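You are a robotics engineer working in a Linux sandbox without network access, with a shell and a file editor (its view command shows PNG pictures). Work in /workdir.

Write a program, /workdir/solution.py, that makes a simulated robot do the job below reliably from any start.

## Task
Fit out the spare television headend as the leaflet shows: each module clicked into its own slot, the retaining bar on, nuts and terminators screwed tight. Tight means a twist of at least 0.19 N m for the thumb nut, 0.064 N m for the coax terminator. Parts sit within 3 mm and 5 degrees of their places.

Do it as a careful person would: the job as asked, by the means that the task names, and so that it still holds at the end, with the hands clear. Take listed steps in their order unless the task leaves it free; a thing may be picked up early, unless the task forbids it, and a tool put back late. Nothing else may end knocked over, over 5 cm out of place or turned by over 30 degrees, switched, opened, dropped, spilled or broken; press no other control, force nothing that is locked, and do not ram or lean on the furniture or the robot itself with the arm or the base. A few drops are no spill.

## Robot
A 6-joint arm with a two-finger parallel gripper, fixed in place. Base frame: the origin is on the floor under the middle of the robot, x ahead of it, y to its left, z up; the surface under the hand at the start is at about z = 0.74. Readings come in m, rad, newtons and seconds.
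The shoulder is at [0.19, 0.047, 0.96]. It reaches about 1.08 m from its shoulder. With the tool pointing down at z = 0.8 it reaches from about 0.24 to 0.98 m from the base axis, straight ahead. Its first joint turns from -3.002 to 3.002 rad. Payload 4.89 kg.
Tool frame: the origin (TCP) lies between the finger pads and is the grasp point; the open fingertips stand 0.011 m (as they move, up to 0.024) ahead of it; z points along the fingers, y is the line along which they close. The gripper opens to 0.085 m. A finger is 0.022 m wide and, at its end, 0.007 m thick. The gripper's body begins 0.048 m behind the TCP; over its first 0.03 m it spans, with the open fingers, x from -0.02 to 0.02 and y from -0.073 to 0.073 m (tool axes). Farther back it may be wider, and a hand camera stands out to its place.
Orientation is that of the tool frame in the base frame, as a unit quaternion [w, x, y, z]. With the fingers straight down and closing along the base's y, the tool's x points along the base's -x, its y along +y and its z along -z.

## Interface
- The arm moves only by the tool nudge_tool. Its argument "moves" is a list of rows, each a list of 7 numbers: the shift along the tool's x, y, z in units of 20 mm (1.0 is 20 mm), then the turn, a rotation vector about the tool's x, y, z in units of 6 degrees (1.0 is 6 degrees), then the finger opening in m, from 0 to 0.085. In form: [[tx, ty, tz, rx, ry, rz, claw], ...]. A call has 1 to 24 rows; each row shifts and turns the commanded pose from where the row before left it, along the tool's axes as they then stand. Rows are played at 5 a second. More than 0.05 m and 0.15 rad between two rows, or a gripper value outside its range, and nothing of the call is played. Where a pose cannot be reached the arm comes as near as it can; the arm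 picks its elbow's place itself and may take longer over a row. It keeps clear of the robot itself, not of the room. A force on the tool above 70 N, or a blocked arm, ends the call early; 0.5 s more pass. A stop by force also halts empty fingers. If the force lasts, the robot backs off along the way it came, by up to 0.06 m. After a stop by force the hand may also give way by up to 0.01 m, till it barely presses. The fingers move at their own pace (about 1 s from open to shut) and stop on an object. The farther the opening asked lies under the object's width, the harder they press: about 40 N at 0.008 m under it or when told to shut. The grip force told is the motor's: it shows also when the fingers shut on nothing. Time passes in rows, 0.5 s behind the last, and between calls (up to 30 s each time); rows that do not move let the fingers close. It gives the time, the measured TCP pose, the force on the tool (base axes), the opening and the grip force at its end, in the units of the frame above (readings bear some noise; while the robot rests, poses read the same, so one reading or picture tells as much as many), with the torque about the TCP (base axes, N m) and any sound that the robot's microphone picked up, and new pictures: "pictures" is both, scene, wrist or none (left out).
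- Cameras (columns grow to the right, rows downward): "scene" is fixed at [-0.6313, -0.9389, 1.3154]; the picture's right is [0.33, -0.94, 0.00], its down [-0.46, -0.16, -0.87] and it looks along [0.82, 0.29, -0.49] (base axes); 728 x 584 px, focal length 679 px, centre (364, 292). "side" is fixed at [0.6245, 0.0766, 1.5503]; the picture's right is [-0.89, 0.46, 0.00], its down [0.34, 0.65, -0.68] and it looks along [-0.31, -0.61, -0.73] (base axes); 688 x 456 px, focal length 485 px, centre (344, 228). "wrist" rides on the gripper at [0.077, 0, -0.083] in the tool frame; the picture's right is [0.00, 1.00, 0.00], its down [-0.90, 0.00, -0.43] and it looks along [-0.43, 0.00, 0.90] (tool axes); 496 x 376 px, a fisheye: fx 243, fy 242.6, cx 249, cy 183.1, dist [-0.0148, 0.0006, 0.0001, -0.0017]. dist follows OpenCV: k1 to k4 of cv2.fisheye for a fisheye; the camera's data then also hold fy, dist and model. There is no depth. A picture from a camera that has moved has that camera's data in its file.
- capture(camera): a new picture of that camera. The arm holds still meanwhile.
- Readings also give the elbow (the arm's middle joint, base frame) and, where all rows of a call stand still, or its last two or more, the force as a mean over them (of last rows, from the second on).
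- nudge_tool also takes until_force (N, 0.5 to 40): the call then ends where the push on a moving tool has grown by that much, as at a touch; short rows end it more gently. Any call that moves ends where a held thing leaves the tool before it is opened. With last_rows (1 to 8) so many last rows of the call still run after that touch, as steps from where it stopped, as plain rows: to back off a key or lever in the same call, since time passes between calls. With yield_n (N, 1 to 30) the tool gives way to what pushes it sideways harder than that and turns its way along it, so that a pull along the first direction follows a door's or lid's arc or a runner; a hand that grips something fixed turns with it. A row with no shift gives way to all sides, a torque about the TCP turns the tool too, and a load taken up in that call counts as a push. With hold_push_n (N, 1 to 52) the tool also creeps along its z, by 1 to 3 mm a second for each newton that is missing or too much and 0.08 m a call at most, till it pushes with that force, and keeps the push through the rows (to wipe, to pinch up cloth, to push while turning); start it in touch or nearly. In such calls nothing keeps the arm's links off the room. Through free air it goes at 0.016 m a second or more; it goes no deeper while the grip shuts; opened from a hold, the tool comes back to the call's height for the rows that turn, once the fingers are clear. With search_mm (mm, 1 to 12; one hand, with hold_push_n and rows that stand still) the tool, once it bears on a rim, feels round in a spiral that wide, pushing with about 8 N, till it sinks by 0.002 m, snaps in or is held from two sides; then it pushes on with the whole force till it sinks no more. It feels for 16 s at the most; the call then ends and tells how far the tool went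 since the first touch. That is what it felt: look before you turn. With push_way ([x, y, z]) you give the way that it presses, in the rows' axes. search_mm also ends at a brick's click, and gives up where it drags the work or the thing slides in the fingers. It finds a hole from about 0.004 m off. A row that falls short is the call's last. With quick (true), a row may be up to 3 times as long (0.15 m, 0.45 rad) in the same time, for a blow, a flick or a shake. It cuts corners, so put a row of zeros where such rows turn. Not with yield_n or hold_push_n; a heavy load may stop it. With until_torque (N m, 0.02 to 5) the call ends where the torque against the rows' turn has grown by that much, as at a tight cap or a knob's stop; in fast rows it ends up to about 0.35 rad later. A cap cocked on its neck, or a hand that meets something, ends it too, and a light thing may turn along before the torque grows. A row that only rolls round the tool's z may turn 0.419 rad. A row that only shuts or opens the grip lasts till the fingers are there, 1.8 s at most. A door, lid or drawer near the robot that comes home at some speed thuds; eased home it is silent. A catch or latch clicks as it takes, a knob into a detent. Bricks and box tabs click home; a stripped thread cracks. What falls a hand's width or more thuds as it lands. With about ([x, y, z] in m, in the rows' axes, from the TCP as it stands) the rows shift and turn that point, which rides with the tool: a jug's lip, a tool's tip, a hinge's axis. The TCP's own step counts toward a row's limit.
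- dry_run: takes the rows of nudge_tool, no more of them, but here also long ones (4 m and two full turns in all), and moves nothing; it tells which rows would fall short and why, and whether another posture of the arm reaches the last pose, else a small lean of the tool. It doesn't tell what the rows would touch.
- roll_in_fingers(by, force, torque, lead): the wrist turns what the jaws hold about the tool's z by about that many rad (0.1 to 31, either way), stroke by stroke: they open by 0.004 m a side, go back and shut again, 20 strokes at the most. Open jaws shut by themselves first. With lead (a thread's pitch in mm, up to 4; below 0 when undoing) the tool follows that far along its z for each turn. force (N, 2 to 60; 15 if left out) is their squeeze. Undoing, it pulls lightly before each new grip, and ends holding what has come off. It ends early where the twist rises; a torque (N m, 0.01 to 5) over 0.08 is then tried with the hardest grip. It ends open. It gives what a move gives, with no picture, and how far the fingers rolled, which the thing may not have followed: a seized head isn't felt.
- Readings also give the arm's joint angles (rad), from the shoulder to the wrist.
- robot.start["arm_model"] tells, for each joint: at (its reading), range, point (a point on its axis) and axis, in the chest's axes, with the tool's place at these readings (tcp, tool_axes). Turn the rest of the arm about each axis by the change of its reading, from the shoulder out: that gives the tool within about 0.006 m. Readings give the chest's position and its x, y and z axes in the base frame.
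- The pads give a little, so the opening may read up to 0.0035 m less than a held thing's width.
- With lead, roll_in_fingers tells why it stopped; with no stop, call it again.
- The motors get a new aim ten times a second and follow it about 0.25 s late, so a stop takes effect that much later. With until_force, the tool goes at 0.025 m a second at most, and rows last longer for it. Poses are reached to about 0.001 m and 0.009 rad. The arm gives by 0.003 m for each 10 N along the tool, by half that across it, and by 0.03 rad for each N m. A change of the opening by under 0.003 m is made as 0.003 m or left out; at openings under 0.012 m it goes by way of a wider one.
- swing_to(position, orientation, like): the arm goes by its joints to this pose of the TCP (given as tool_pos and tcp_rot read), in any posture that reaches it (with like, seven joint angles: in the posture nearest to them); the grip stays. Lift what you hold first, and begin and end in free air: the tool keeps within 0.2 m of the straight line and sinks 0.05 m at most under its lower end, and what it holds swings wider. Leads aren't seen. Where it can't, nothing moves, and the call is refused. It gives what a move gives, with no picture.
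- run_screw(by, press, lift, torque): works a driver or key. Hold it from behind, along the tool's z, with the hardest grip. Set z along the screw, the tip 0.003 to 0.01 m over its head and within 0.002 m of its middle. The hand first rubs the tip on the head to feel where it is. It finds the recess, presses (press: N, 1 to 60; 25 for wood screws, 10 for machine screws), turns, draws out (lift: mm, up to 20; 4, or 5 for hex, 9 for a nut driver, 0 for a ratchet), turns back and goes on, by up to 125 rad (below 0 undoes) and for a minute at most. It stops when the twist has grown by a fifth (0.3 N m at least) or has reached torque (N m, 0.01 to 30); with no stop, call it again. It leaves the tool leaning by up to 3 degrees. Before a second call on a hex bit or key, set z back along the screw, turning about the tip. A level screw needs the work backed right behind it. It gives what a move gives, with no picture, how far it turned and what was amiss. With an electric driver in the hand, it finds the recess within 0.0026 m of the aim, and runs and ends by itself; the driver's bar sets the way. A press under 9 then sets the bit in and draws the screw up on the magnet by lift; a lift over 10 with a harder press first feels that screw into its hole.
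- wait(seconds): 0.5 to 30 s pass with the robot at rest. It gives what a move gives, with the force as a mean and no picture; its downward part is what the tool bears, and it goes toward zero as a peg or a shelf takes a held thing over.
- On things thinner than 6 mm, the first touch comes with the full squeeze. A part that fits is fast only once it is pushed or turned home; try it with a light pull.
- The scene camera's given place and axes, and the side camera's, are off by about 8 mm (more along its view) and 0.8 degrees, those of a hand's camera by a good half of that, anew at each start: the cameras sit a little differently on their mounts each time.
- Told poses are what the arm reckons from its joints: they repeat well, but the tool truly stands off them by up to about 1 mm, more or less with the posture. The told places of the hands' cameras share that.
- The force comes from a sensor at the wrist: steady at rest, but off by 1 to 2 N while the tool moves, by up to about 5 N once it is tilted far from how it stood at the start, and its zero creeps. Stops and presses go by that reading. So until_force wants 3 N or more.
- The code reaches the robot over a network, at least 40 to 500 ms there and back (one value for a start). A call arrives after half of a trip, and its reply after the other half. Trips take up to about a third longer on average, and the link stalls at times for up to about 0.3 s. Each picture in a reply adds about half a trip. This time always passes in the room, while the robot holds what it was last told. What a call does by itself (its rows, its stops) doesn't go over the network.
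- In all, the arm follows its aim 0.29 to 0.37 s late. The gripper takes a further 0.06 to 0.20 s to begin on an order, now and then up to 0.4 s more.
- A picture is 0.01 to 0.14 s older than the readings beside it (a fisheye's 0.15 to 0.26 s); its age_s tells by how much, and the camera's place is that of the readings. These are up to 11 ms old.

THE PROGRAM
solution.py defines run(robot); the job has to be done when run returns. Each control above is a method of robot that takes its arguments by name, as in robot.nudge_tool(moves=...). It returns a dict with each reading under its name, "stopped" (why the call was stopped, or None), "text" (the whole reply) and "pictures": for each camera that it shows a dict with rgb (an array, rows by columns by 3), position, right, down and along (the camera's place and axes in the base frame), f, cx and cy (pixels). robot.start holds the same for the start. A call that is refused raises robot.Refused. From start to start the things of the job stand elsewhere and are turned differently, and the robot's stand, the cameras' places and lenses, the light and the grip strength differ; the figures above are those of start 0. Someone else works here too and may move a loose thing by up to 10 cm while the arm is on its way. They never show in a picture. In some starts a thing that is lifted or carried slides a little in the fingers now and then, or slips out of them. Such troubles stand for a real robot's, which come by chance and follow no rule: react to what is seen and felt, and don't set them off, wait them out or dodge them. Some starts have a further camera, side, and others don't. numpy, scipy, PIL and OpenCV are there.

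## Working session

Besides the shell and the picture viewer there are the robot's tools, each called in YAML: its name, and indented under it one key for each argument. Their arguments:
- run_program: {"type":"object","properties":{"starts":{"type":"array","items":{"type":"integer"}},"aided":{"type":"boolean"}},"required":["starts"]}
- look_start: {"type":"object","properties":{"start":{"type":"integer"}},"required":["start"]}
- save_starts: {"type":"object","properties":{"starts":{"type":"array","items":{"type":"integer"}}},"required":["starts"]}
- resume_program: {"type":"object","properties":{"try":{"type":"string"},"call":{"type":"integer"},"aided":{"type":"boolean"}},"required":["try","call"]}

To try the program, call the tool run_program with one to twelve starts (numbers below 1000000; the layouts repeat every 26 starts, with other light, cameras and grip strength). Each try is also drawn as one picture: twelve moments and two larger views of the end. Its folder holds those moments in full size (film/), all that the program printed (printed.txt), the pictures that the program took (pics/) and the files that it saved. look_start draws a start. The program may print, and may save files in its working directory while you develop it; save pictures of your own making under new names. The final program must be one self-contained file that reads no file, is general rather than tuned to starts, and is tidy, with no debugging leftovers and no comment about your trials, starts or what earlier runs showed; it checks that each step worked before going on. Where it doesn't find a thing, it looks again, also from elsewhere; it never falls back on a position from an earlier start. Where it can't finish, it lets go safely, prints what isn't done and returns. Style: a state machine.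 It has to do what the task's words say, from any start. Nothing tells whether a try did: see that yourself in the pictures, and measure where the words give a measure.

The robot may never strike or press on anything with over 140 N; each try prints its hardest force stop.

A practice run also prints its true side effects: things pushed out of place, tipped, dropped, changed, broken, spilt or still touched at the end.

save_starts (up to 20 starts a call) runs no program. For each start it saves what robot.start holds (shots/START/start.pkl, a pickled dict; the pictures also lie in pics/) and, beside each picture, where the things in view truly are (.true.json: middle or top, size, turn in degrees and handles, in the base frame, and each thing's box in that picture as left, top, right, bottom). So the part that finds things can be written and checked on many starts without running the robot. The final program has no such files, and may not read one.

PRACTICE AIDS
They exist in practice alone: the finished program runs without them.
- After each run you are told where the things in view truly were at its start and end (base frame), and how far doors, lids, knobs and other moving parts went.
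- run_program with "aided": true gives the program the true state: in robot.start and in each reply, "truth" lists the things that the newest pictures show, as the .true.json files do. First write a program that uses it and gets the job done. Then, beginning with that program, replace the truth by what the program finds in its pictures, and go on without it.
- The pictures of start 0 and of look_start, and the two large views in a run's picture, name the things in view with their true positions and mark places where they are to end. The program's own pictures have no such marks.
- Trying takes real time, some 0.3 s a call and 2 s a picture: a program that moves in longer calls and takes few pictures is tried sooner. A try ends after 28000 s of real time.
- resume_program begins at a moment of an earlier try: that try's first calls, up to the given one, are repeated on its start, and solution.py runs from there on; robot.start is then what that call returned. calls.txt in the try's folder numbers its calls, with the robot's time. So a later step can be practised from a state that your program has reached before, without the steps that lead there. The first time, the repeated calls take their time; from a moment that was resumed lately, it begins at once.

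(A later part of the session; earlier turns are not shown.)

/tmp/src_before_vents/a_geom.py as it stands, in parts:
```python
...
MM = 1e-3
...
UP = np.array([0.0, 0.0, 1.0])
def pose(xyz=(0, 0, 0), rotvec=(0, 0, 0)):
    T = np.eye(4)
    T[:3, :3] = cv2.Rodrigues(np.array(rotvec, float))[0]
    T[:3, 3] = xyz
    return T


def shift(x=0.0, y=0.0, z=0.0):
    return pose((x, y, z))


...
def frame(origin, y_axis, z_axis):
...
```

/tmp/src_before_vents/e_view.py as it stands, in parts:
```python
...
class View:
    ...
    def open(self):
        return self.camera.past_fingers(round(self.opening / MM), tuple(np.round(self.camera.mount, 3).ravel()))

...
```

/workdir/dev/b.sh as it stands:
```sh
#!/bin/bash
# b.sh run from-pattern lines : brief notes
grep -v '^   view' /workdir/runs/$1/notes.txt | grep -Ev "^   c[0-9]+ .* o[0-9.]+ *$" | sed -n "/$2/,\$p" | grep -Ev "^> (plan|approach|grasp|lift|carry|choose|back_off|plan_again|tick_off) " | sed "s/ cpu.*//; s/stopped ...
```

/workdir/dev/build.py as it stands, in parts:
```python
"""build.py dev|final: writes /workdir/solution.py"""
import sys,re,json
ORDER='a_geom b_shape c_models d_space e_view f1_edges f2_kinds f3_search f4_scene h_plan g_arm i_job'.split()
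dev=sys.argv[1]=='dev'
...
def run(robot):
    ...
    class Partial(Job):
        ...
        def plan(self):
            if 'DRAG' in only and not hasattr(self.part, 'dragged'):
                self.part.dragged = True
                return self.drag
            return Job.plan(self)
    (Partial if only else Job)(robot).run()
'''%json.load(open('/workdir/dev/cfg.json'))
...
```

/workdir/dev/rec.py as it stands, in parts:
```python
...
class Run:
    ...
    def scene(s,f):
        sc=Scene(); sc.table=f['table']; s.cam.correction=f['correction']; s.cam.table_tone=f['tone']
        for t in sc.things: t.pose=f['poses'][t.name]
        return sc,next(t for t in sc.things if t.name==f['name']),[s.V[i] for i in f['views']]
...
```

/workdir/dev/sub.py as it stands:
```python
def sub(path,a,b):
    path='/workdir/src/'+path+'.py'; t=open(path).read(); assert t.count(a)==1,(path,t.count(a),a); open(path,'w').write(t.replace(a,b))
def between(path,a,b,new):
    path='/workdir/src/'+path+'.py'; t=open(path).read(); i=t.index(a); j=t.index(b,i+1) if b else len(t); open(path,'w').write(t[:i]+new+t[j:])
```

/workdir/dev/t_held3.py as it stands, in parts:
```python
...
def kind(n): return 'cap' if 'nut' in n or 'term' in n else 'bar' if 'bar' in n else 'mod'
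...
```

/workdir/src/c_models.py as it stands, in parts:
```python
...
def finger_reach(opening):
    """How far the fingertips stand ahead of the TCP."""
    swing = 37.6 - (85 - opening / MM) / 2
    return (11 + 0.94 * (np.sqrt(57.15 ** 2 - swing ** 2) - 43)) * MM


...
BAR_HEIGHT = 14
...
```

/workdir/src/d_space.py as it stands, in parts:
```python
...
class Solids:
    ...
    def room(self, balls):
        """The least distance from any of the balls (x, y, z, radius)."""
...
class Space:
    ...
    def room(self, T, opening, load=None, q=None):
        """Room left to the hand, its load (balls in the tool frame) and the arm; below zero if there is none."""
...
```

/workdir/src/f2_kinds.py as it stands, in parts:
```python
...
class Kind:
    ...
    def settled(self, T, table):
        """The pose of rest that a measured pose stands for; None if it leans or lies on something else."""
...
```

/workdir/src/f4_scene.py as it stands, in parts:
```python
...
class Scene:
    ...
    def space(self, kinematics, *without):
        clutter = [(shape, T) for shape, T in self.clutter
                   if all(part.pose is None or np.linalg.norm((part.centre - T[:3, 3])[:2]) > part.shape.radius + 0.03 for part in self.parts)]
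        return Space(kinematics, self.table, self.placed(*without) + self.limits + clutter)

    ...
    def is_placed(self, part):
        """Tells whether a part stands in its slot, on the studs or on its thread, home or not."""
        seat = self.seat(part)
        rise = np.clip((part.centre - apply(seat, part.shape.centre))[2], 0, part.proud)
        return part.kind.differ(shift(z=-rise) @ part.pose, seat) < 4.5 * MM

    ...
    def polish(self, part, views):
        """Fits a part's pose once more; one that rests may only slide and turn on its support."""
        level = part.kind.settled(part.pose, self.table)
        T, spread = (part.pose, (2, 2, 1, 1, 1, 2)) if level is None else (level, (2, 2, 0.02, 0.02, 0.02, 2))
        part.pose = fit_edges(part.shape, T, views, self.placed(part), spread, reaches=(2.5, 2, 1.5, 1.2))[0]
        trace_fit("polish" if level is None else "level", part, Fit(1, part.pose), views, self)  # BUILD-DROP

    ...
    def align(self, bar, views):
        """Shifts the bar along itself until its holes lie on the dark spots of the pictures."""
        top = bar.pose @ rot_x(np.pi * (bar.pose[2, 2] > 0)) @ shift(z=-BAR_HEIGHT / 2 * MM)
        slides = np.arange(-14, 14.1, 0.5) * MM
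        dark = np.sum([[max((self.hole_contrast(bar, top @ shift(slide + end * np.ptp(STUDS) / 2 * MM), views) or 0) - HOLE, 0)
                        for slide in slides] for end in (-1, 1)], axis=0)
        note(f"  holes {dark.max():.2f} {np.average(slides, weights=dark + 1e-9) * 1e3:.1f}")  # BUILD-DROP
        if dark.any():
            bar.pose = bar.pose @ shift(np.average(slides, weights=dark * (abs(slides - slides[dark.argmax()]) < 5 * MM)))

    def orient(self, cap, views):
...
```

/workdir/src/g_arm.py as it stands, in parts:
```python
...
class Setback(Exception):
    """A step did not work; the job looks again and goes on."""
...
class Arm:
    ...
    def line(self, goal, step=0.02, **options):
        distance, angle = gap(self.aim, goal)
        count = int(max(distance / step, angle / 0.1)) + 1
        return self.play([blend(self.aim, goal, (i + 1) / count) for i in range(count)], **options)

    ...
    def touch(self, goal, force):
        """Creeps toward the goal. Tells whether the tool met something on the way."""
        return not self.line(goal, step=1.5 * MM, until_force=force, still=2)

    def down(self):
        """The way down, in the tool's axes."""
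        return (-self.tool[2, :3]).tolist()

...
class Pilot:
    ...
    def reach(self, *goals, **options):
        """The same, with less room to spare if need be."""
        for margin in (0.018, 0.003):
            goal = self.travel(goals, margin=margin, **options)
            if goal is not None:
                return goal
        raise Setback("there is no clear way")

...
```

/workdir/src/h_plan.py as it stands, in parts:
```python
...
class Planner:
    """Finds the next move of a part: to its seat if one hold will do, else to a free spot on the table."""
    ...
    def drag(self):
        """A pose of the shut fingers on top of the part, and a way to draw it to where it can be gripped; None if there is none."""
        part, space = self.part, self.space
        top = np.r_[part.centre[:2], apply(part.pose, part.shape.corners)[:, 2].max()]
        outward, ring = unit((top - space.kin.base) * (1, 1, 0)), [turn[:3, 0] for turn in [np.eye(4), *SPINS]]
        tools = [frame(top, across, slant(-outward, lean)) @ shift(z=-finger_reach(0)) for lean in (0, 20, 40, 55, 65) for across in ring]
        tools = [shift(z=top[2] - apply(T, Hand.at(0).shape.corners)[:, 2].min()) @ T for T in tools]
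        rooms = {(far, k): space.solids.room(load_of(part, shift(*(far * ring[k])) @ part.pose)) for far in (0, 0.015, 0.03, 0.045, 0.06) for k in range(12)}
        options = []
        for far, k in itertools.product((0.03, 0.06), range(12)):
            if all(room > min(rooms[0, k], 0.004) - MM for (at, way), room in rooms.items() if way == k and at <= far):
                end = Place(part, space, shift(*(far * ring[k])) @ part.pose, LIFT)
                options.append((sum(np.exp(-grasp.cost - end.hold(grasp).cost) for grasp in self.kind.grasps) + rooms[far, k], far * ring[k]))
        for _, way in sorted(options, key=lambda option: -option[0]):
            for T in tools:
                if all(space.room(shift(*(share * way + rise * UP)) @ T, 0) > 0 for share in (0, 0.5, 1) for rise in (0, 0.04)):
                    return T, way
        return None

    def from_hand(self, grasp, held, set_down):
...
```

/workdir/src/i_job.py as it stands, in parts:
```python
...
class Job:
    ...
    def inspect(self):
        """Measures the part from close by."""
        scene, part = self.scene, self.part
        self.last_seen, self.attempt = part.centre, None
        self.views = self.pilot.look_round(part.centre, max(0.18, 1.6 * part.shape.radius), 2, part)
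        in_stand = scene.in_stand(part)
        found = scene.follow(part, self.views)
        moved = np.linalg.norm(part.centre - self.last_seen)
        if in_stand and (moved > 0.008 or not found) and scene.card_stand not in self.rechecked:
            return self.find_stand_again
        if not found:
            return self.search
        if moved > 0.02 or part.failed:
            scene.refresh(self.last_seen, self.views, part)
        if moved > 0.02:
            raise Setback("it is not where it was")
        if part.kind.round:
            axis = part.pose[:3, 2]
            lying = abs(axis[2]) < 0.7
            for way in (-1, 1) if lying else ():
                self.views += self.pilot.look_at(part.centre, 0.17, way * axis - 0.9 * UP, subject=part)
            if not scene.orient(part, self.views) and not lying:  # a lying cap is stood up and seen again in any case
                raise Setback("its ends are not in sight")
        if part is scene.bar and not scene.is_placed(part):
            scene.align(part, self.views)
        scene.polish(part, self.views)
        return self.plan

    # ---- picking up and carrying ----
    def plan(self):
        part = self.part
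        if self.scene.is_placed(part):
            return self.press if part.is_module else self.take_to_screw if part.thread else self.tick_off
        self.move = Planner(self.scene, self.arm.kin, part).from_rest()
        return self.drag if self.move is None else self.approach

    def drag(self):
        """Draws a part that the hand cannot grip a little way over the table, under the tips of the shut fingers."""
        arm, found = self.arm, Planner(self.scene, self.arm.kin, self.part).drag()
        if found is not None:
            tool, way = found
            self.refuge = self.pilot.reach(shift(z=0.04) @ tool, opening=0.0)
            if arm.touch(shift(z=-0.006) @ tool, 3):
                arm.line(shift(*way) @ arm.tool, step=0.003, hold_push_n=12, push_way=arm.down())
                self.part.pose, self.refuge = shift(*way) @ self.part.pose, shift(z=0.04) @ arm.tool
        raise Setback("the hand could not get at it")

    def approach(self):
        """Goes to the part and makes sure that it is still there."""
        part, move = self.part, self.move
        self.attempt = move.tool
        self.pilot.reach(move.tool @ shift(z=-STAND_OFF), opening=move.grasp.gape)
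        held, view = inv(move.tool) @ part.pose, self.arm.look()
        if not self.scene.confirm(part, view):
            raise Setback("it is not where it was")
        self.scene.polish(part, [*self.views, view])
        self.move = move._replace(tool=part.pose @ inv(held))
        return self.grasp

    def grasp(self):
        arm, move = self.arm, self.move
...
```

run_program:
  starts: [91,117,143,13,39,65,66]
  aided: true

```text
start 91: the program ran to its end; ended at 253 s after 67 calls; force stops 0; side effects: none; picture: runs/028_start91/film.png
truly, at the start (base frame, m): retaining bar middle [0.224, -0.51, 0.747], turned 55.0 degrees; power module middle [0.061, -0.979, 0.763], turned -7.0 degrees; fan module middle [-0.009, -0.811, 0.758], turned -114.0 degrees; channel card middle [0.595, -0.371, 0.799], turned -123.0 degrees; channel card middle [0.478, -0.35, 0.799], turned -123.0 degrees; channel card middle [0.62, -0.332, 0.799], turned -123.0 degrees; channel card middle [0.552, -0.234, 0.799], turned -123.0 degrees; channel card middle [0.571, -0.41, 0.799], turned -123.0 degrees; channel card middle [0.528, -0.273, 0.799], turned -123.0 degrees; blank filler middle [0.52, -0.638, 0.752], turned 138.0 degrees; thumb nut middle [0.117, -0.755, 0.748], turned -100.0 degrees; thumb nut middle [0.395, -0.69, 0.748], turned 135.0 degrees; coax terminator middle [0.24, -0.962, 0.747], turned -54.0 degrees; coax terminator middle [0.384, -0.85, 0.747], turned 34.0 degrees; headend chassis middle [0.332, -0.615, 0.799], turned -135.0 degrees; card stand middle [0.563, -0.323, 0.758], turned -123.0 degrees
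truly, at the end (base frame, m): retaining bar middle [0.224, -0.51, 0.747], turned 55.0 degrees; power module middle [0.427, -0.518, 0.806], turned -135.0 degrees; fan module middle [-0.009, -0.811, 0.758], turned -114.0 degrees; channel card middle [0.595, -0.371, 0.799], turned -123.0 degrees; channel card middle [0.478, -0.35, 0.799], turned -123.0 degrees; channel card middle [0.62, -0.332, 0.799], turned -123.0 degrees; channel card middle [0.552, -0.234, 0.799], turned -123.0 degrees; channel card middle [0.571, -0.41, 0.799], turned -123.0 degrees; channel card middle [0.528, -0.273, 0.799], turned -123.0 degrees; blank filler middle [0.52, -0.638, 0.752], turned 138.0 degrees; thumb nut middle [0.117, -0.755, 0.748], turned -100.0 degrees; thumb nut middle [0.395, -0.69, 0.748], turned 135.0 degrees; coax terminator middle [0.24, -0.962, 0.747], turned -54.0 degrees; coax terminator middle [0.384, -0.85, 0.747], turned 34.0 degrees; headend chassis middle [0.332, -0.615, 0.799], turned -135.0 degrees; card stand middle [0.563, -0.323, 0.758], turned -123.0 degrees
Not done: orange card, blue card, white card, green card, purple card, yellow card, blank filler, fan module, retaining bar, left thumb nut, right thumb nut, front terminator, rear terminator

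start 117: the program ran to its end; ended at 264 s after 67 calls; force stops 0; side effects: none; picture: runs/028_start117/film.png
truly, at the start (base frame, m): retaining bar middle [0.224, -0.51, 0.747], turned 55.0 degrees; power module middle [0.061, -0.979, 0.763], turned -7.0 degrees; fan module middle [-0.009, -0.811, 0.758], turned -114.0 degrees; channel card middle [0.595, -0.371, 0.799], turned -123.0 degrees; channel card middle [0.478, -0.35, 0.799], turned -123.0 degrees; channel card middle [0.62, -0.332, 0.799], turned -123.0 degrees; channel card middle [0.552, -0.234, 0.799], turned -123.0 degrees; channel card middle [0.571, -0.41, 0.799], turned -123.0 degrees; channel card middle [0.528, -0.273, 0.799], turned -123.0 degrees; blank filler middle [0.52, -0.638, 0.752], turned 138.0 degrees; thumb nut middle [0.117, -0.755, 0.748], turned -100.0 degrees; thumb nut middle [0.395, -0.69, 0.748], turned 135.0 degrees; coax terminator middle [0.24, -0.962, 0.747], turned -54.0 degrees; coax terminator middle [0.384, -0.85, 0.747], turned 34.0 degrees; card stand middle [0.563, -0.323, 0.758], turned -123.0 degrees
truly, at the end (base frame, m): retaining bar middle [0.224, -0.51, 0.747], turned 55.0 degrees; power module middle [0.427, -0.518, 0.806], turned -135.0 degrees; fan module middle [-0.009, -0.811, 0.758], turned -114.0 degrees; channel card middle [0.595, -0.371, 0.799], turned -123.0 degrees; channel card middle [0.478, -0.35, 0.799], turned -123.0 degrees; channel card middle [0.62, -0.332, 0.799], turned -123.0 degrees; channel card middle [0.552, -0.234, 0.799], turned -123.0 degrees; channel card middle [0.571, -0.41, 0.799], turned -123.0 degrees; channel card middle [0.528, -0.273, 0.799], turned -123.0 degrees; blank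 filler middle [0.52, -0.638, 0.752], turned 138.0 degrees; thumb nut middle [0.117, -0.755, 0.748], turned -100.0 degrees; thumb nut middle [0.395, -0.69, 0.748], turned 135.0 degrees; coax terminator middle [0.24, -0.962, 0.747], turned -54.0 degrees; coax terminator middle [0.384, -0.85, 0.747], turned 34.0 degrees; headend chassis middle [0.332, -0.615, 0.799], turned -135.0 degrees; card stand middle [0.563, -0.323, 0.758], turned -123.0 degrees
Not done: orange card, blue card, white card, green card, purple card, yellow card, blank filler, fan module, retaining bar, left thumb nut, right thumb nut, front terminator, rear terminator

start 143: the program ran to its end; ended at 265 s after 68 calls; force stops 0; side effects: none; picture: runs/028_start143/film.png
truly, at the start (base frame, m): retaining bar middle [0.224, -0.51, 0.747], turned 55.0 degrees; power module middle [0.061, -0.979, 0.763], turned -7.0 degrees; fan module middle [-0.009, -0.811, 0.758], turned -114.0 degrees; channel card middle [0.595, -0.371, 0.799], turned -123.0 degrees; channel card middle [0.478, -0.35, 0.799], turned -123.0 degrees; channel card middle [0.62, -0.332, 0.799], turned -123.0 degrees; channel card middle [0.552, -0.234, 0.799], turned -123.0 degrees; channel card middle [0.571, -0.41, 0.799], turned -123.0 degrees; channel card middle [0.528, -0.273, 0.799], turned -123.0 degrees; blank filler middle [0.52, -0.638, 0.752], turned 138.0 degrees; thumb nut middle [0.117, -0.755, 0.748], turned -100.0 degrees; coax terminator middle [0.24, -0.962, 0.747], turned -54.0 degrees; coax terminator middle [0.384, -0.85, 0.747], turned 34.0 degrees; headend chassis middle [0.332, -0.615, 0.799], turned -135.0 degrees; module stand middle [0.172, -0.875, 0.758], turned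 -135.0 degrees
truly, at the end (base frame, m): retaining bar middle [0.224, -0.51, 0.747], turned 55.0 degrees; power module middle [0.427, -0.518, 0.806], turned -135.0 degrees; fan module middle [-0.009, -0.811, 0.758], turned -114.0 degrees; channel card middle [0.595, -0.371, 0.799], turned -123.0 degrees; channel card middle [0.478, -0.35, 0.799], turned -123.0 degrees; channel card middle [0.62, -0.332, 0.799], turned -123.0 degrees; channel card middle [0.552, -0.234, 0.799], turned -123.0 degrees; channel card middle [0.571, -0.41, 0.799], turned -123.0 degrees; channel card middle [0.528, -0.273, 0.799], turned -123.0 degrees; blank filler middle [0.52, -0.638, 0.752], turned 138.0 degrees; thumb nut middle [0.117, -0.755, 0.748], turned -100.0 degrees; thumb nut middle [0.395, -0.69, 0.748], turned 135.0 degrees; coax terminator middle [0.24, -0.962, 0.747], turned -54.0 degrees; coax terminator middle [0.384, -0.85, 0.747], turned 34.0 degrees; headend chassis middle [0.332, -0.615, 0.799], turned -135.0 degrees; card stand middle [0.563, -0.323, 0.758], turned -123.0 degrees
Not done: orange card, blue card, white card, green card, purple card, yellow card, blank filler, fan module, retaining bar, left thumb nut, right thumb nut, front terminator, rear terminator

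start 13: the program ran to its end; ended at 261 s after 68 calls; force stops 0; side effects: none; picture: runs/028_start13/film.png
truly, at the start (base frame, m): retaining bar middle [0.224, -0.51, 0.747], turned 55.0 degrees; power module middle [0.061, -0.979, 0.763], turned -7.0 degrees; fan module middle [-0.009, -0.811, 0.758], turned -114.0 degrees; channel card middle [0.595, -0.371, 0.799], turned -123.0 degrees; channel card middle [0.478, -0.35, 0.799], turned -123.0 degrees; channel card middle [0.62, -0.332, 0.799], turned -123.0 degrees; channel card middle [0.552, -0.234, 0.799], turned -123.0 degrees; channel card middle [0.571, -0.41, 0.799], turned -123.0 degrees; channel card middle [0.528, -0.273, 0.799], turned -123.0 degrees; blank filler middle [0.52, -0.638, 0.752], turned 138.0 degrees; thumb nut middle [0.117, -0.755, 0.748], turned -100.0 degrees; thumb nut middle [0.395, -0.69, 0.748], turned 135.0 degrees; coax terminator middle [0.24, -0.962, 0.747], turned -54.0 degrees; coax terminator middle [0.384, -0.85, 0.747], turned 34.0 degrees; card stand middle [0.563, -0.323, 0.758], turned -123.0 degrees
truly, at the end (base frame, m): retaining bar middle [0.224, -0.51, 0.747], turned 55.0 degrees; power module middle [0.427, -0.518, 0.806], turned -135.0 degrees; fan module middle [-0.009, -0.811, 0.758], turned -114.0 degrees; channel card middle [0.595, -0.371, 0.799], turned -123.0 degrees; channel card middle [0.478, -0.35, 0.799], turned -123.0 degrees; channel card middle [0.62, -0.332, 0.799], turned -123.0 degrees; channel card middle [0.552, -0.234, 0.799], turned -123.0 degrees; channel card middle [0.571, -0.41, 0.799], turned -123.0 degrees; channel card middle [0.528, -0.273, 0.799], turned -123.0 degrees; blank filler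 middle [0.52, -0.638, 0.752], turned 138.0 degrees; thumb nut middle [0.117, -0.755, 0.748], turned -100.0 degrees; thumb nut middle [0.395, -0.69, 0.748], turned 135.0 degrees; coax terminator middle [0.24, -0.962, 0.747], turned -54.0 degrees; coax terminator middle [0.384, -0.85, 0.747], turned 34.0 degrees; headend chassis middle [0.332, -0.615, 0.799], turned -135.0 degrees; card stand middle [0.563, -0.323, 0.758], turned -123.0 degrees
Not done: orange card, blue card, white card, green card, purple card, yellow card, blank filler, fan module, retaining bar, left thumb nut, right thumb nut, front terminator, rear terminator

start 39: the program ran to its end; ended at 308 s after 81 calls; force stops 0; side effects: none; picture: runs/028_start39/film.png
truly, at the start (base frame, m): retaining bar middle [0.224, -0.51, 0.747], turned 55.0 degrees; power module middle [0.061, -0.979, 0.763], turned -7.0 degrees; fan module middle [-0.009, -0.811, 0.758], turned -114.0 degrees; channel card middle [0.595, -0.371, 0.799], turned -123.0 degrees; channel card middle [0.478, -0.35, 0.799], turned -123.0 degrees; channel card middle [0.62, -0.332, 0.799], turned -123.0 degrees; channel card middle [0.552, -0.234, 0.799], turned -123.0 degrees; channel card middle [0.571, -0.41, 0.799], turned -123.0 degrees; channel card middle [0.528, -0.273, 0.799], turned -123.0 degrees; blank filler middle [0.52, -0.638, 0.752], turned 138.0 degrees; thumb nut middle [0.117, -0.755, 0.748], turned -100.0 degrees; thumb nut middle [0.395, -0.69, 0.748], turned 135.0 degrees; coax terminator middle [0.24, -0.962, 0.747], turned -54.0 degrees; coax terminator middle [0.384, -0.85, 0.747], turned 34.0 degrees; headend chassis middle [0.332, -0.615, 0.799], turned -135.0 degrees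; module stand middle [0.172, -0.875, 0.758], turned -135.0 degrees
truly, at the end (base frame, m): retaining bar middle [0.224, -0.51, 0.747], turned 55.0 degrees; power module middle [0.427, -0.518, 0.806], turned -135.0 degrees; fan module middle [-0.009, -0.811, 0.758], turned -114.0 degrees; channel card middle [0.595, -0.371, 0.799], turned -123.0 degrees; channel card middle [0.478, -0.35, 0.799], turned -123.0 degrees; channel card middle [0.62, -0.332, 0.799], turned -123.0 degrees; channel card middle [0.552, -0.234, 0.799], turned -123.0 degrees; channel card middle [0.571, -0.41, 0.799], turned -123.0 degrees; channel card middle [0.528, -0.273, 0.799], turned -123.0 degrees; blank filler middle [0.52, -0.638, 0.752], turned 138.0 degrees; thumb nut middle [0.117, -0.755, 0.748], turned -100.0 degrees; thumb nut middle [0.395, -0.69, 0.748], turned 135.0 degrees; coax terminator middle [0.24, -0.962, 0.747], turned -54.0 degrees; coax terminator middle [0.384, -0.85, 0.747], turned 34.0 degrees; headend chassis middle [0.332, -0.615, 0.799], turned -135.0 degrees; card stand middle [0.563, -0.323, 0.758], turned -123.0 degrees
chassis: the arm fell short
power module: the hand could not get at it
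Not done: orange card, blue card, white card, green card, purple card, yellow card, blank filler, fan module, retaining bar, left thumb nut, right thumb nut, front terminator, rear terminator

start 65: the program ran to its end; ended at 252 s after 63 calls; force stops 0; side effects: none; picture: runs/028_start65/film.png
truly, at the start (base frame, m): retaining bar middle [0.224, -0.51, 0.747], turned 55.0 degrees; power module middle [0.061, -0.979, 0.763], turned -7.0 degrees; fan module middle [-0.009, -0.811, 0.758], turned -114.0 degrees; channel card middle [0.595, -0.371, 0.799], turned -123.0 degrees; channel card middle [0.478, -0.35, 0.799], turned -123.0 degrees; channel card middle [0.62, -0.332, 0.799], turned -123.0 degrees; channel card middle [0.552, -0.234, 0.799], turned -123.0 degrees; channel card middle [0.571, -0.41, 0.799], turned -123.0 degrees; channel card middle [0.528, -0.273, 0.799], turned -123.0 degrees; blank filler middle [0.52, -0.638, 0.752], turned 138.0 degrees; thumb nut middle [0.117, -0.755, 0.748], turned -100.0 degrees; thumb nut middle [0.395, -0.69, 0.748], turned 135.0 degrees; coax terminator middle [0.24, -0.962, 0.747], turned -54.0 degrees; coax terminator middle [0.384, -0.85, 0.747], turned 34.0 degrees; headend chassis middle [0.332, -0.615, 0.799], turned -135.0 degrees
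truly, at the end (base frame, m): retaining bar middle [0.224, -0.51, 0.747], turned 55.0 degrees; power module middle [0.061, -0.979, 0.763], turned -7.0 degrees; fan module middle [0.268, -0.677, 0.806], turned -135.0 degrees; channel card middle [0.595, -0.371, 0.799], turned -123.0 degrees; channel card middle [0.478, -0.35, 0.799], turned -123.0 degrees; channel card middle [0.62, -0.332, 0.799], turned -123.0 degrees; channel card middle [0.552, -0.234, 0.799], turned -123.0 degrees; channel card middle [0.571, -0.41, 0.799], turned -123.0 degrees; channel card middle [0.528, -0.273, 0.799], turned -123.0 degrees; blank filler middle [0.52, -0.638, 0.752], turned 138.0 degrees; thumb nut middle [0.117, -0.755, 0.748], turned -100.0 degrees; thumb nut middle [0.395, -0.69, 0.748], turned 135.0 degrees; coax terminator middle [0.24, -0.962, 0.747], turned -54.0 degrees; coax terminator middle [0.384, -0.85, 0.747], turned 34.0 degrees; headend chassis middle [0.332, -0.615, 0.799], turned -135.0 degrees; module stand middle [0.172, -0.875, 0.758], turned -135.0 degrees
fan module: the hand could not get at it
Not done: power module, orange card, blue card, white card, green card, purple card, yellow card, blank filler, retaining bar, left thumb nut, right thumb nut, front terminator, rear terminator

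start 66: the program ran to its end; ended at 286 s after 62 calls; force stops 0; side effects: none; picture: runs/028_start66/film.png
truly, at the start (base frame, m): retaining bar middle [0.595, -0.057, 0.747], turned -97.0 degrees; power module middle [0.866, -0.563, 0.763], turned 121.0 degrees; fan module middle [0.722, -0.481, 0.758], turned -129.0 degrees; channel card middle [0.885, 0.213, 0.799], turned -86.0 degrees; channel card middle [0.778, 0.16, 0.799], turned -86.0 degrees; channel card middle [0.882, 0.259, 0.799], turned -86.0 degrees; channel card middle [0.769, 0.297, 0.799], turned -86.0 degrees; channel card middle [0.888, 0.167, 0.799], turned -86.0 degrees; channel card middle [0.772, 0.251, 0.799], turned -86.0 degrees; blank filler middle [0.628, 0.213, 0.752], turned -107.0 degrees; thumb nut middle [0.547, -0.385, 0.748], turned -84.0 degrees; thumb nut middle [0.624, -0.295, 0.748], turned -142.0 degrees; coax terminator middle [0.9, -0.252, 0.747], turned -125.0 degrees; coax terminator middle [0.544, -0.537, 0.747], turned -14.0 degrees; headend chassis middle [0.77, -0.1, 0.799], turned -90.0 degrees
truly, at the end (base frame, m): retaining bar middle [0.595, -0.057, 0.747], turned -97.0 degrees; power module middle [0.866, -0.563, 0.763], turned 121.0 degrees; fan module middle [0.722, -0.481, 0.758], turned -129.0 degrees; channel card middle [0.885, 0.213, 0.799], turned -86.0 degrees; channel card middle [0.778, 0.16, 0.799], turned -86.0 degrees; channel card middle [0.882, 0.259, 0.799], turned -86.0 degrees; channel card middle [0.769, 0.297, 0.799], turned -86.0 degrees; channel card middle [0.888, 0.167, 0.799], turned -86.0 degrees; channel card middle [0.772, 0.251, 0.799], turned -86.0 degrees; blank filler middle [0.768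, -0.157, 0.809], turned -90.0 degrees; thumb nut middle [0.547, -0.385, 0.748], turned -84.0 degrees; thumb nut middle [0.624, -0.295, 0.748], turned -142.0 degrees; coax terminator middle [0.9, -0.252, 0.747], turned -125.0 degrees; coax terminator middle [0.544, -0.537, 0.747], turned -14.0 degrees; headend chassis middle [0.77, -0.1, 0.799], turned -90.0 degrees; module stand middle [0.84, -0.398, 0.758], turned -90.0 degrees
blank filler: the hand could not get at it
Not done: power module, orange card, blue card, white card, green card, purple card, yellow card, fan module, retaining bar, left thumb nut, right thumb nut, front terminator, rear terminator
```

```bash
cd /workdir; for s in 91 117 143 13; do grep -E "plan cost|held|!!" runs/028_start$s/notes.txt | sed 's/ cpu.*//' | cut -c1-130; echo; done; for s in 39 65 66; do echo == $s; dev/b.sh 028_start$s '^> drag' 12; done; echo; grep -B6 -A6 "fell short" runs/028_start39/notes.txt | cut -c1-330
```

```text
  plan cost 2.08 stops 1 grasp 33 w74 lift 0.025
  held power module 0.47 at[-589,-157,47] tilt89 slid[2.1,-0.9,1.5][-0.1,-0.7,-0.1] TRUE[-0.6,1.2,1.1]
  plan cost 0.44 stops 0 grasp 20 w36 lift 0.025
  held power module 0.76 at[-137,-2,180] tilt1 slid[2.2,-1.0,1.6][-0.2,-1.5,0.1] TRUE[0.2,1.0,0.6]

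  plan cost 2.08 stops 1 grasp 33 w74 lift 0.025
  held power module 0.56 at[-590,-163,47] tilt89 slid[0.9,1.2,0.7][0.0,-0.4,-0.0] TRUE[0.3,-0.4,-0.5]
  plan cost 0.44 stops 0 grasp 20 w36 lift 0.025
  held power module 0.72 at[-137,-3,182] tilt1 slid[-0.6,0.7,-0.2][-0.3,-0.5,0.3] TRUE[1.6,0.5,-0.2]

  plan cost 2.08 stops 1 grasp 33 w74 lift 0.025
  held power module 0.48 at[-589,-159,44] tilt89 slid[1.7,-0.1,0.5][0.2,-0.2,-0.1] TRUE[-0.4,0.9,-0.3]
  plan cost 0.44 stops 0 grasp 20 w36 lift 0.025
  held power module 0.79 at[-137,-1,181] tilt1 slid[0.9,-1.3,0.3][-0.1,-0.9,0.1] TRUE[-0.4,1.0,-0.6]

  plan cost 2.08 stops 1 grasp 33 w74 lift 0.025
  held power module 0.51 at[-589,-162,48] tilt89 slid[2.3,-0.0,0.2][-0.2,-0.9,0.0] TRUE[1.1,0.7,0.5]
  plan cost 0.44 stops 0 grasp 20 w36 lift 0.025
  held power module 0.72 at[-136,-3,181] tilt2 slid[1.5,0.2,-0.5][-0.3,-2.0,0.1] TRUE[0.9,1.3,-1.0]

== 39
> drag power module t158
   c36 p[59.6,-969.5,829.4] d[0.3,-0.0,0.5] F[0.4,-0.8,0.0] o0.0 {uf3}  
   c37 p[59.5,-969.9,811.0] d[0.2,-0.5,3.0] F[0.3,-0.7,3.8] o0.0 {uf3} STOP 
   c38 p[31.0,-920.7,810.9] d[1.5,-2.8,-0.1] F[3.1,-5.7,11.6] o0.0 {'hold_push_n': 12}  
!! power module: the hand could not get at it
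   c39 p[29.8,-918.6,843.3] d[-1.2,2.1,-7.6] F[1.1,-1.0,-0.8] o0.0 {uf25}  
> inspect power module t182
  follow power module 0.35 at[433,7,22] tilt86 moved 4.1 TRUE[8.3,-15.7,0.0]
  find power module 0.81 at[439,22,22] tilt89 moved 16.2 TRUE[1.9,-0.8,0.6]
  level power module 1.00 at[439,22,23] tilt89 moved 0.0 TRUE[1.2,-1.0,-0.8]
  plan cost 1.85 stops 1 grasp 32 w74 lift 0.025
  confirm power module 0.68 at[439,22,22] tilt89 moved 1.2 TRUE[1.3,-0.9,0.4]
== 65
> drag fan module t152
   c34 p[-8.0,-811.7,817.1] d[0.4,-0.9,0.3] F[0.3,0.5,-0.5] o0.0 {uf3}  
   c35 p[-8.0,-811.2,799.1] d[0.5,-0.5,3.1] F[0.0,-0.2,0.7] o0.0 {uf3} STOP 
   c36 p[17.1,-797.2,799.1] d[-0.9,-1.0,0.0] F[-1.5,-1.6,12.6] o0.0 {'hold_push_n': 12}  
!! fan module: the hand could not get at it
   c37 p[17.9,-795.7,832.5] d[0.8,1.5,-6.6] F[0.6,0.5,-0.9] o0.0 {uf25}  
> inspect fan module t182
  follow fan module 0.91 at[352,-95,16] tilt89 moved 2.2 TRUE[-0.7,-0.4,0.7]
  level fan module 1.00 at[352,-95,18] tilt89 moved 0.0 TRUE[-0.3,-0.8,-1.1]
  plan cost 0.60 stops 0 grasp 20 w36 lift 0.025
  confirm fan module 0.83 at[352,-95,17] tilt89 moved 1.3 TRUE[-0.3,-0.9,-0.1]
  level fan module 1.00 at[352,-95,18] tilt89 moved 0.0 TRUE[-0.2,-0.8,-1.1]
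== 66
> drag blank filler t174
   c33 p[628.3,214.4,803.2] d[0.4,0.2,-0.2] F[0.4,-0.1,-0.4] o0.0 {uf3}  
   c34 p[628.3,214.6,786.1] d[0.5,0.5,3.5] F[0.3,0.2,0.2] o0.0 {uf3} STOP 
   c35 p[577.8,243.6,786.2] d[1.5,-1.0,0.1] F[1.9,-1.4,10.9] o0.0 {'hold_push_n': 12}  
!! blank filler: the hand could not get at it
   c36 p[575.1,243.6,820.9] d[-2.7,0.0,-5.3] F[0.5,0.1,-0.5] o0.0 {uf25}  
> inspect blank filler t204
  follow blank filler 0.82 at[-342,-192,11] tilt89 moved 2.3 TRUE[0.7,-1.0,1.2]
  level blank filler 1.00 at[-342,-192,12] tilt89 moved 0.0 TRUE[0.8,-1.1,0.3]
  plan cost 0.74 stops 0 grasp 20 w36 lift 0.025
  confirm blank filler 0.71 at[-342,-192,11] tilt89 moved 1.0 TRUE[0.9,-1.0,1.0]
  level blank filler 1.00 at[-342,-192,12] tilt89 moved 0.0 TRUE[0.8,-1.2,0.3]

> find_chassis chassis t0 w1
   view 0
   c1 t2.0 n13 p[-24.4,-592.0,1019.5] d[-65.2,102.5,-229.2] r[42,-89,-237] F[0.5,-0.1,-1.1] o0.0852   {'out of reach, approached as far as the arm can': "row 1 (row 1: the arm would meet the robot's body; short by 0.012 m and 0.0 rad)"}
!! chassis: the arm fell short
> back_off chassis t2 w3
   c2 t3.7 n3 p[-24.8,-592.3,1039.8] d[-0.4,-0.3,0.3] r[0,0,0] F[0.6,0.0,-0.9] o0.0852 {'until_force': 25}  
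> find_chassis chassis t4 w5
   view 1
   c3 t8.7 n15 p[351.5,-581.2,1092.5] d[-0.1,0.4,0.4] r[4,-2,-6] F[0.4,-1.4,1.2] o0.0852   
   view 2
```

```bash
cd /workdir; ls runs | cut -c1-3 | uniq -c | tr '\n' ' '; echo; cat runs/01[5-9]*/notes.txt runs/02[0-7]*/notes.txt 2>/dev/null | grep '^!!' | sed -E 's/(orange|blue|white|green|purple|yellow) card/card/; s/(left|right) thumb/thumb/; s/(front|rear) term/term/' | cut -c1-80 | sort | uniq -c | sort -rn | head -50; grep -l "retaining bar: it slipped" runs/*/notes.txt
```

```text
      1 002       1 004       4 005       1 006       1 007       1 008       1 009       1 010      12 011       2 012       2 013       6 014      10 015       2 016       1 017       6 018       6 019      12 020      12 021      12 023      12 025      12 027       7 028 
     31 !! terminator: row 1 steps farther than a row can; nothing moved
     30 !! thumb nut: it is caught on something
     28 !! power module: the fingers met something
     28 !! blank filler: it did not go into its slot
     23 !! terminator: it slipped out of the fingers
     22 !! card: it did not go into its slot
     19 !! power module: it is not in sight
     15 !! power module: it is caught on something
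     14 !! power module: it did not go into its slot
     12 !! terminator: the hand could not get at it
     12 !! retaining bar: the hand cannot get at it
     12 !! blank filler: there is no clear way
     11 !! power module: the fingers did not close on it
      9 !! terminator: it is not where it was
      9 !! power module: the hand could not get at it
      9 !! power module: it is not where it was
      9 !! fan module: it slipped out of the fingers
      7 !! thumb nut: it slipped out of the fingers
      7 !! thumb nut: it is not where it was
      7 !! thumb nut: it did not come tight
      7 !! terminator: the fingers did not close on it
      7 !! blank filler: it slipped out of the fingers
      6 !! thumb nut: the hand cannot get at it
      6 !! terminator: it has swung in the fingers
      6 !! power module: it has swung in the fingers
      6 !! card: there is no clear way
      6 !! card: it slipped out of the fingers
      5 !! thumb nut: it did not find its thread
      5 !! retaining bar: it slipped out of the fingers
      5 !! retaining bar: it did not go over the studs
      4 !! terminator: there is no clear way
      4 !! power module: it slipped out of the fingers
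      4 !! fan module: it is not where it was
      4 !! blank filler: it is not where it was
      3 !! thumb nut: the arm fell short
      3 !! retaining bar: there is no clear way
      3 !! retaining bar: the hand could not get at it
      3 !! power module: there is no clear way
      3 !! card: the fingers met something
      3 !! card: it is not where it was
      3 !! card: it is not in sight
      2 !! thumb nut: the hand could not get at it
      2 !! thumb nut: the fingers did not close on it
      2 !! terminator: the fingers met something
      2 !! terminator: its thread did not catch
      2 !! terminator: its ends are not in sight
      2 !! retaining bar: it is not where it was
      1 !! terminator: it met no thread
      1 !! terminator: it has been taken anew many times
      1 !! terminator: it did not come tight
runs/020_start61/notes.txt
runs/021_start96/notes.txt
runs/027_start126/notes.txt
runs/027_start129/notes.txt
runs/027_start133/notes.txt
```

```bash
cd /workdir; for r in 020_start61 021_start96 027_start126 027_start129 027_start133; do echo == $r; dev/b.sh $r 'retaining bar: it slipped' 14 | grep -E "holes|find|!!|level|polish" | cut -c1-120; done; grep -h "holes" runs/02[1357]*/notes.txt | awk '{print $2}' | sort -n | tr '\n' ' '; echo; for r in runs/02[357]*; do echo -n "$(basename $r | sed s/_start/:/) $(grep -c '^!!' $r/notes.txt) "; done
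```

```text
== 020_start61
!! retaining bar: it slipped out of the fingers
  find retaining bar 0.87 at[-120,-161,6] tilt0 TRUE[1.9,-7.2,0.0]
  level retaining bar 1.00 at[-120,-162,7] tilt0 moved 0.0 TRUE[2.4,-7.6,-0.5]
  level retaining bar 1.00 at[-120,-162,7] tilt0 moved 0.0 TRUE[2.4,-7.8,-0.5]
== 021_start96
!! retaining bar: it slipped out of the fingers
  find retaining bar 0.92 at[-25,-86,7] tilt0 TRUE[1.1,0.9,-0.9]
  level retaining bar 1.00 at[-25,-86,7] tilt0 moved 0.0 TRUE[0.8,1.2,-1.0]
  level retaining bar 1.00 at[-25,-86,7] tilt0 moved 0.0 TRUE[0.6,1.0,-1.0]
!! retaining bar: there is no clear way
== 027_start126
!! retaining bar: it slipped out of the fingers
  find retaining bar 0.71 at[30,-209,6] tilt0 TRUE[-58.7,-52.7,-1.0]
  find retaining bar 0.91 at[109,-212,6] tilt0 moved 79.3 TRUE[-1.1,1.8,-1.3]
!! retaining bar: it is not where it was
  holes 2.69 -0.9
  level retaining bar 1.00 at[110,-211,7] tilt0 moved 0.0 TRUE[-0.9,2.7,-1.8]
== 027_start129
!! retaining bar: it slipped out of the fingers
  find retaining bar 0.90 at[225,-180,7] tilt0 TRUE[-0.3,-1.0,0.3]
  holes 2.26 0.3
  level retaining bar 1.00 at[225,-180,7] tilt0 moved 0.0 TRUE[-0.9,-0.7,-0.2]
  level retaining bar 1.00 at[225,-180,7] tilt0 moved 0.0 TRUE[-0.6,-0.8,-0.2]
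== 027_start133
!! retaining bar: it slipped out of the fingers
  find retaining bar 0.91 at[8,145,7] tilt0 TRUE[0.2,0.8,-0.3]
  holes 2.18 0.1
  level retaining bar 1.00 at[8,145,7] tilt0 moved 0.0 TRUE[0.2,1.0,-0.7]
  level retaining bar 1.00 at[8,145,7] tilt0 moved 0.0 TRUE[0.1,1.1,-0.7]
0.56 0.70 0.92 0.93 0.99 0.99 1.05 1.15 1.22 1.24 1.26 1.49 1.59 1.61 1.67 1.67 1.67 1.69 1.69 1.70 1.73 1.82 1.87 1.90 1.92 1.96 2.01 2.04 2.07 2.09 2.14 2.16 2.17 2.18 2.22 2.26 2.31 2.36 2.67 2.69 2.75 2.99 
023:102 1 023:103 5 023:104 1 023:105 1 023:106 12 023:107 1 023:108 2 023:109 1 023:110 2 023:111 0 023:112 4 023:113 2 025:114 0 025:115 2 025:116 0 025:117 5 025:118 0 025:119 10 025:120 3 025:121 0 025:122 2 025:123 1 025:124 4 025:132 1 027:117 2 027:125 0 027:126 5 027:127 4 027:128 0 027:129 4 027:130 6 027:131 1 027:133 3 027:134 1 027:145 2 027:91 12 
```

```bash
cd /workdir/dev; cp -r ../src /tmp/src_028; python - <<'EOF'
from sub import *
sub('h_plan',"""        for _, way in sorted(options, key=lambda option: -option[0]):
            for T in tools:
                if all(space.room(shift(*(share * way + rise * UP)) @ T, 0) > 0 for share in (0, 0.5, 1) for rise in (0, 0.04)):
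                    return T, way
        return None
""","""        return self.first_clear((T, way) for _, way in sorted(options, key=lambda option: -option[0]) for T in tools)

    def tip(self):
        \"\"\"The same for the bar: drawn across by the very rim of its top, it rolls on to its next face.\"\"\"
        along, top = self.part.pose[:3, 0], self.part.centre + BAR_HEIGHT / 2 * MM * UP
        ways = [side * np.cross(UP, along) for side in (-1, 1)]
        return self.first_clear((frame(top + x * along + 0.0155 * way, turn * along, -UP) @ shift(z=-finger_reach(0)), 0.016 * way)
                                for x in (0, -0.05, 0.05, -0.1, 0.1) for way in ways for turn in (-1, 1))

    def first_clear(self, strokes):
        for T, way in strokes:
            if all(self.space.room(shift(*(share * way + rise * UP)) @ T, 0) > 0 for share in (0, 0.5, 1) for rise in (0, 0.04)):
                return T, way
        return None
""")
sub('f4_scene','''        """Shifts the bar along itself until its holes lie on the dark spots of the pictures."""''','''        """Shifts the bar along itself until its holes lie on the dark spots of the pictures. Tells whether its top shows holes."""''')
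sub('f4_scene',"""        if dark.any():
            bar.pose = bar.pose @ shift(np.average(slides, weights=dark * (abs(slides - slides[dark.argmax()]) < 5 * MM)))
""","""        if dark.max() < 0.2:
            return False
        bar.pose = bar.pose @ shift(np.average(slides, weights=dark * (abs(slides - slides[dark.argmax()]) < 5 * MM)))
        return True
""")
sub('i_job',"""        if part is scene.bar and not scene.is_placed(part):
            scene.align(part, self.views)
        scene.polish(part, self.views)
        return self.plan
""","""        on_side = part is scene.bar and not scene.is_placed(part) and not scene.align(part, self.views)
        scene.polish(part, self.views)
        return self.tip_over if on_side and part.setbacks else self.plan
""")
between('i_job',"    def drag(self):","    def approach(self):",'''    def drag(self):
        """Draws a part that the hand cannot grip a little way over the table."""
        stroke = Planner(self.scene, self.arm.kin, self.part).drag()
        if stroke is not None:
            self.draw(*stroke, push=12)
        raise Setback("the hand could not get at it")

    def tip_over(self):
        """Rolls the bar off its side, where it lies flat and within reach."""
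        stroke = Planner(self.scene, self.arm.kin, self.part).tip()
        if stroke is None or self.part.kind.settled(self.part.pose, self.scene.table) is None:
            return self.plan
        self.draw(*stroke, push=4)
        raise Setback("it lay on its side")

    def draw(self, tool, way, push):
        """Sets the tips of the shut fingers on the part, and draws them along."""
        arm = self.arm
        self.refuge = self.pilot.reach(shift(z=0.04) @ tool, opening=0.0)
        if arm.touch(shift(z=-0.006) @ tool, 3):
            arm.line(shift(*way) @ arm.tool, step=0.003, hold_push_n=push, push_way=arm.down())
            self.part.pose, self.refuge = shift(*way) @ self.part.pose, shift(z=0.04) @ arm.tool

''')
s=open('build.py').read()
s=s.replace("            return Job.plan(self)\n","            if 'TIP' in only and not hasattr(self.part, 'dragged'):\n                self.part.dragged = True\n                return self.tip_over\n            return Job.plan(self)\n")
open('build.py','w').write(s)
EOF
grep -n "def between" -A8 sub.py; grep -n "def approach" -B6 ../src/i_job.py | head -20
echo '{"146":["bar","TIP"],"147":["bar","TIP"],"148":["bar","TIP"],"149":["bar","TIP"]}' > cfg.json; cd ..; python dev/build.py dev
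```

```text
3:def between(path,a,b,new):
4-    path='/workdir/src/'+path+'.py'; t=open(path).read(); i=t.index(a); j=t.index(b,i+1) if b else len(t); open(path,'w').write(t[:i]+new+t[j:])
202-        arm = self.arm
203-        self.refuge = self.pilot.reach(shift(z=0.04) @ tool, opening=0.0)
204-        if arm.touch(shift(z=-0.006) @ tool, 3):
205-            arm.line(shift(*way) @ arm.tool, step=0.003, hold_push_n=push, push_way=arm.down())
206-            self.part.pose, self.refuge = shift(*way) @ self.part.pose, shift(z=0.04) @ arm.tool
207-
208:    def approach(self):
2393 lines
```

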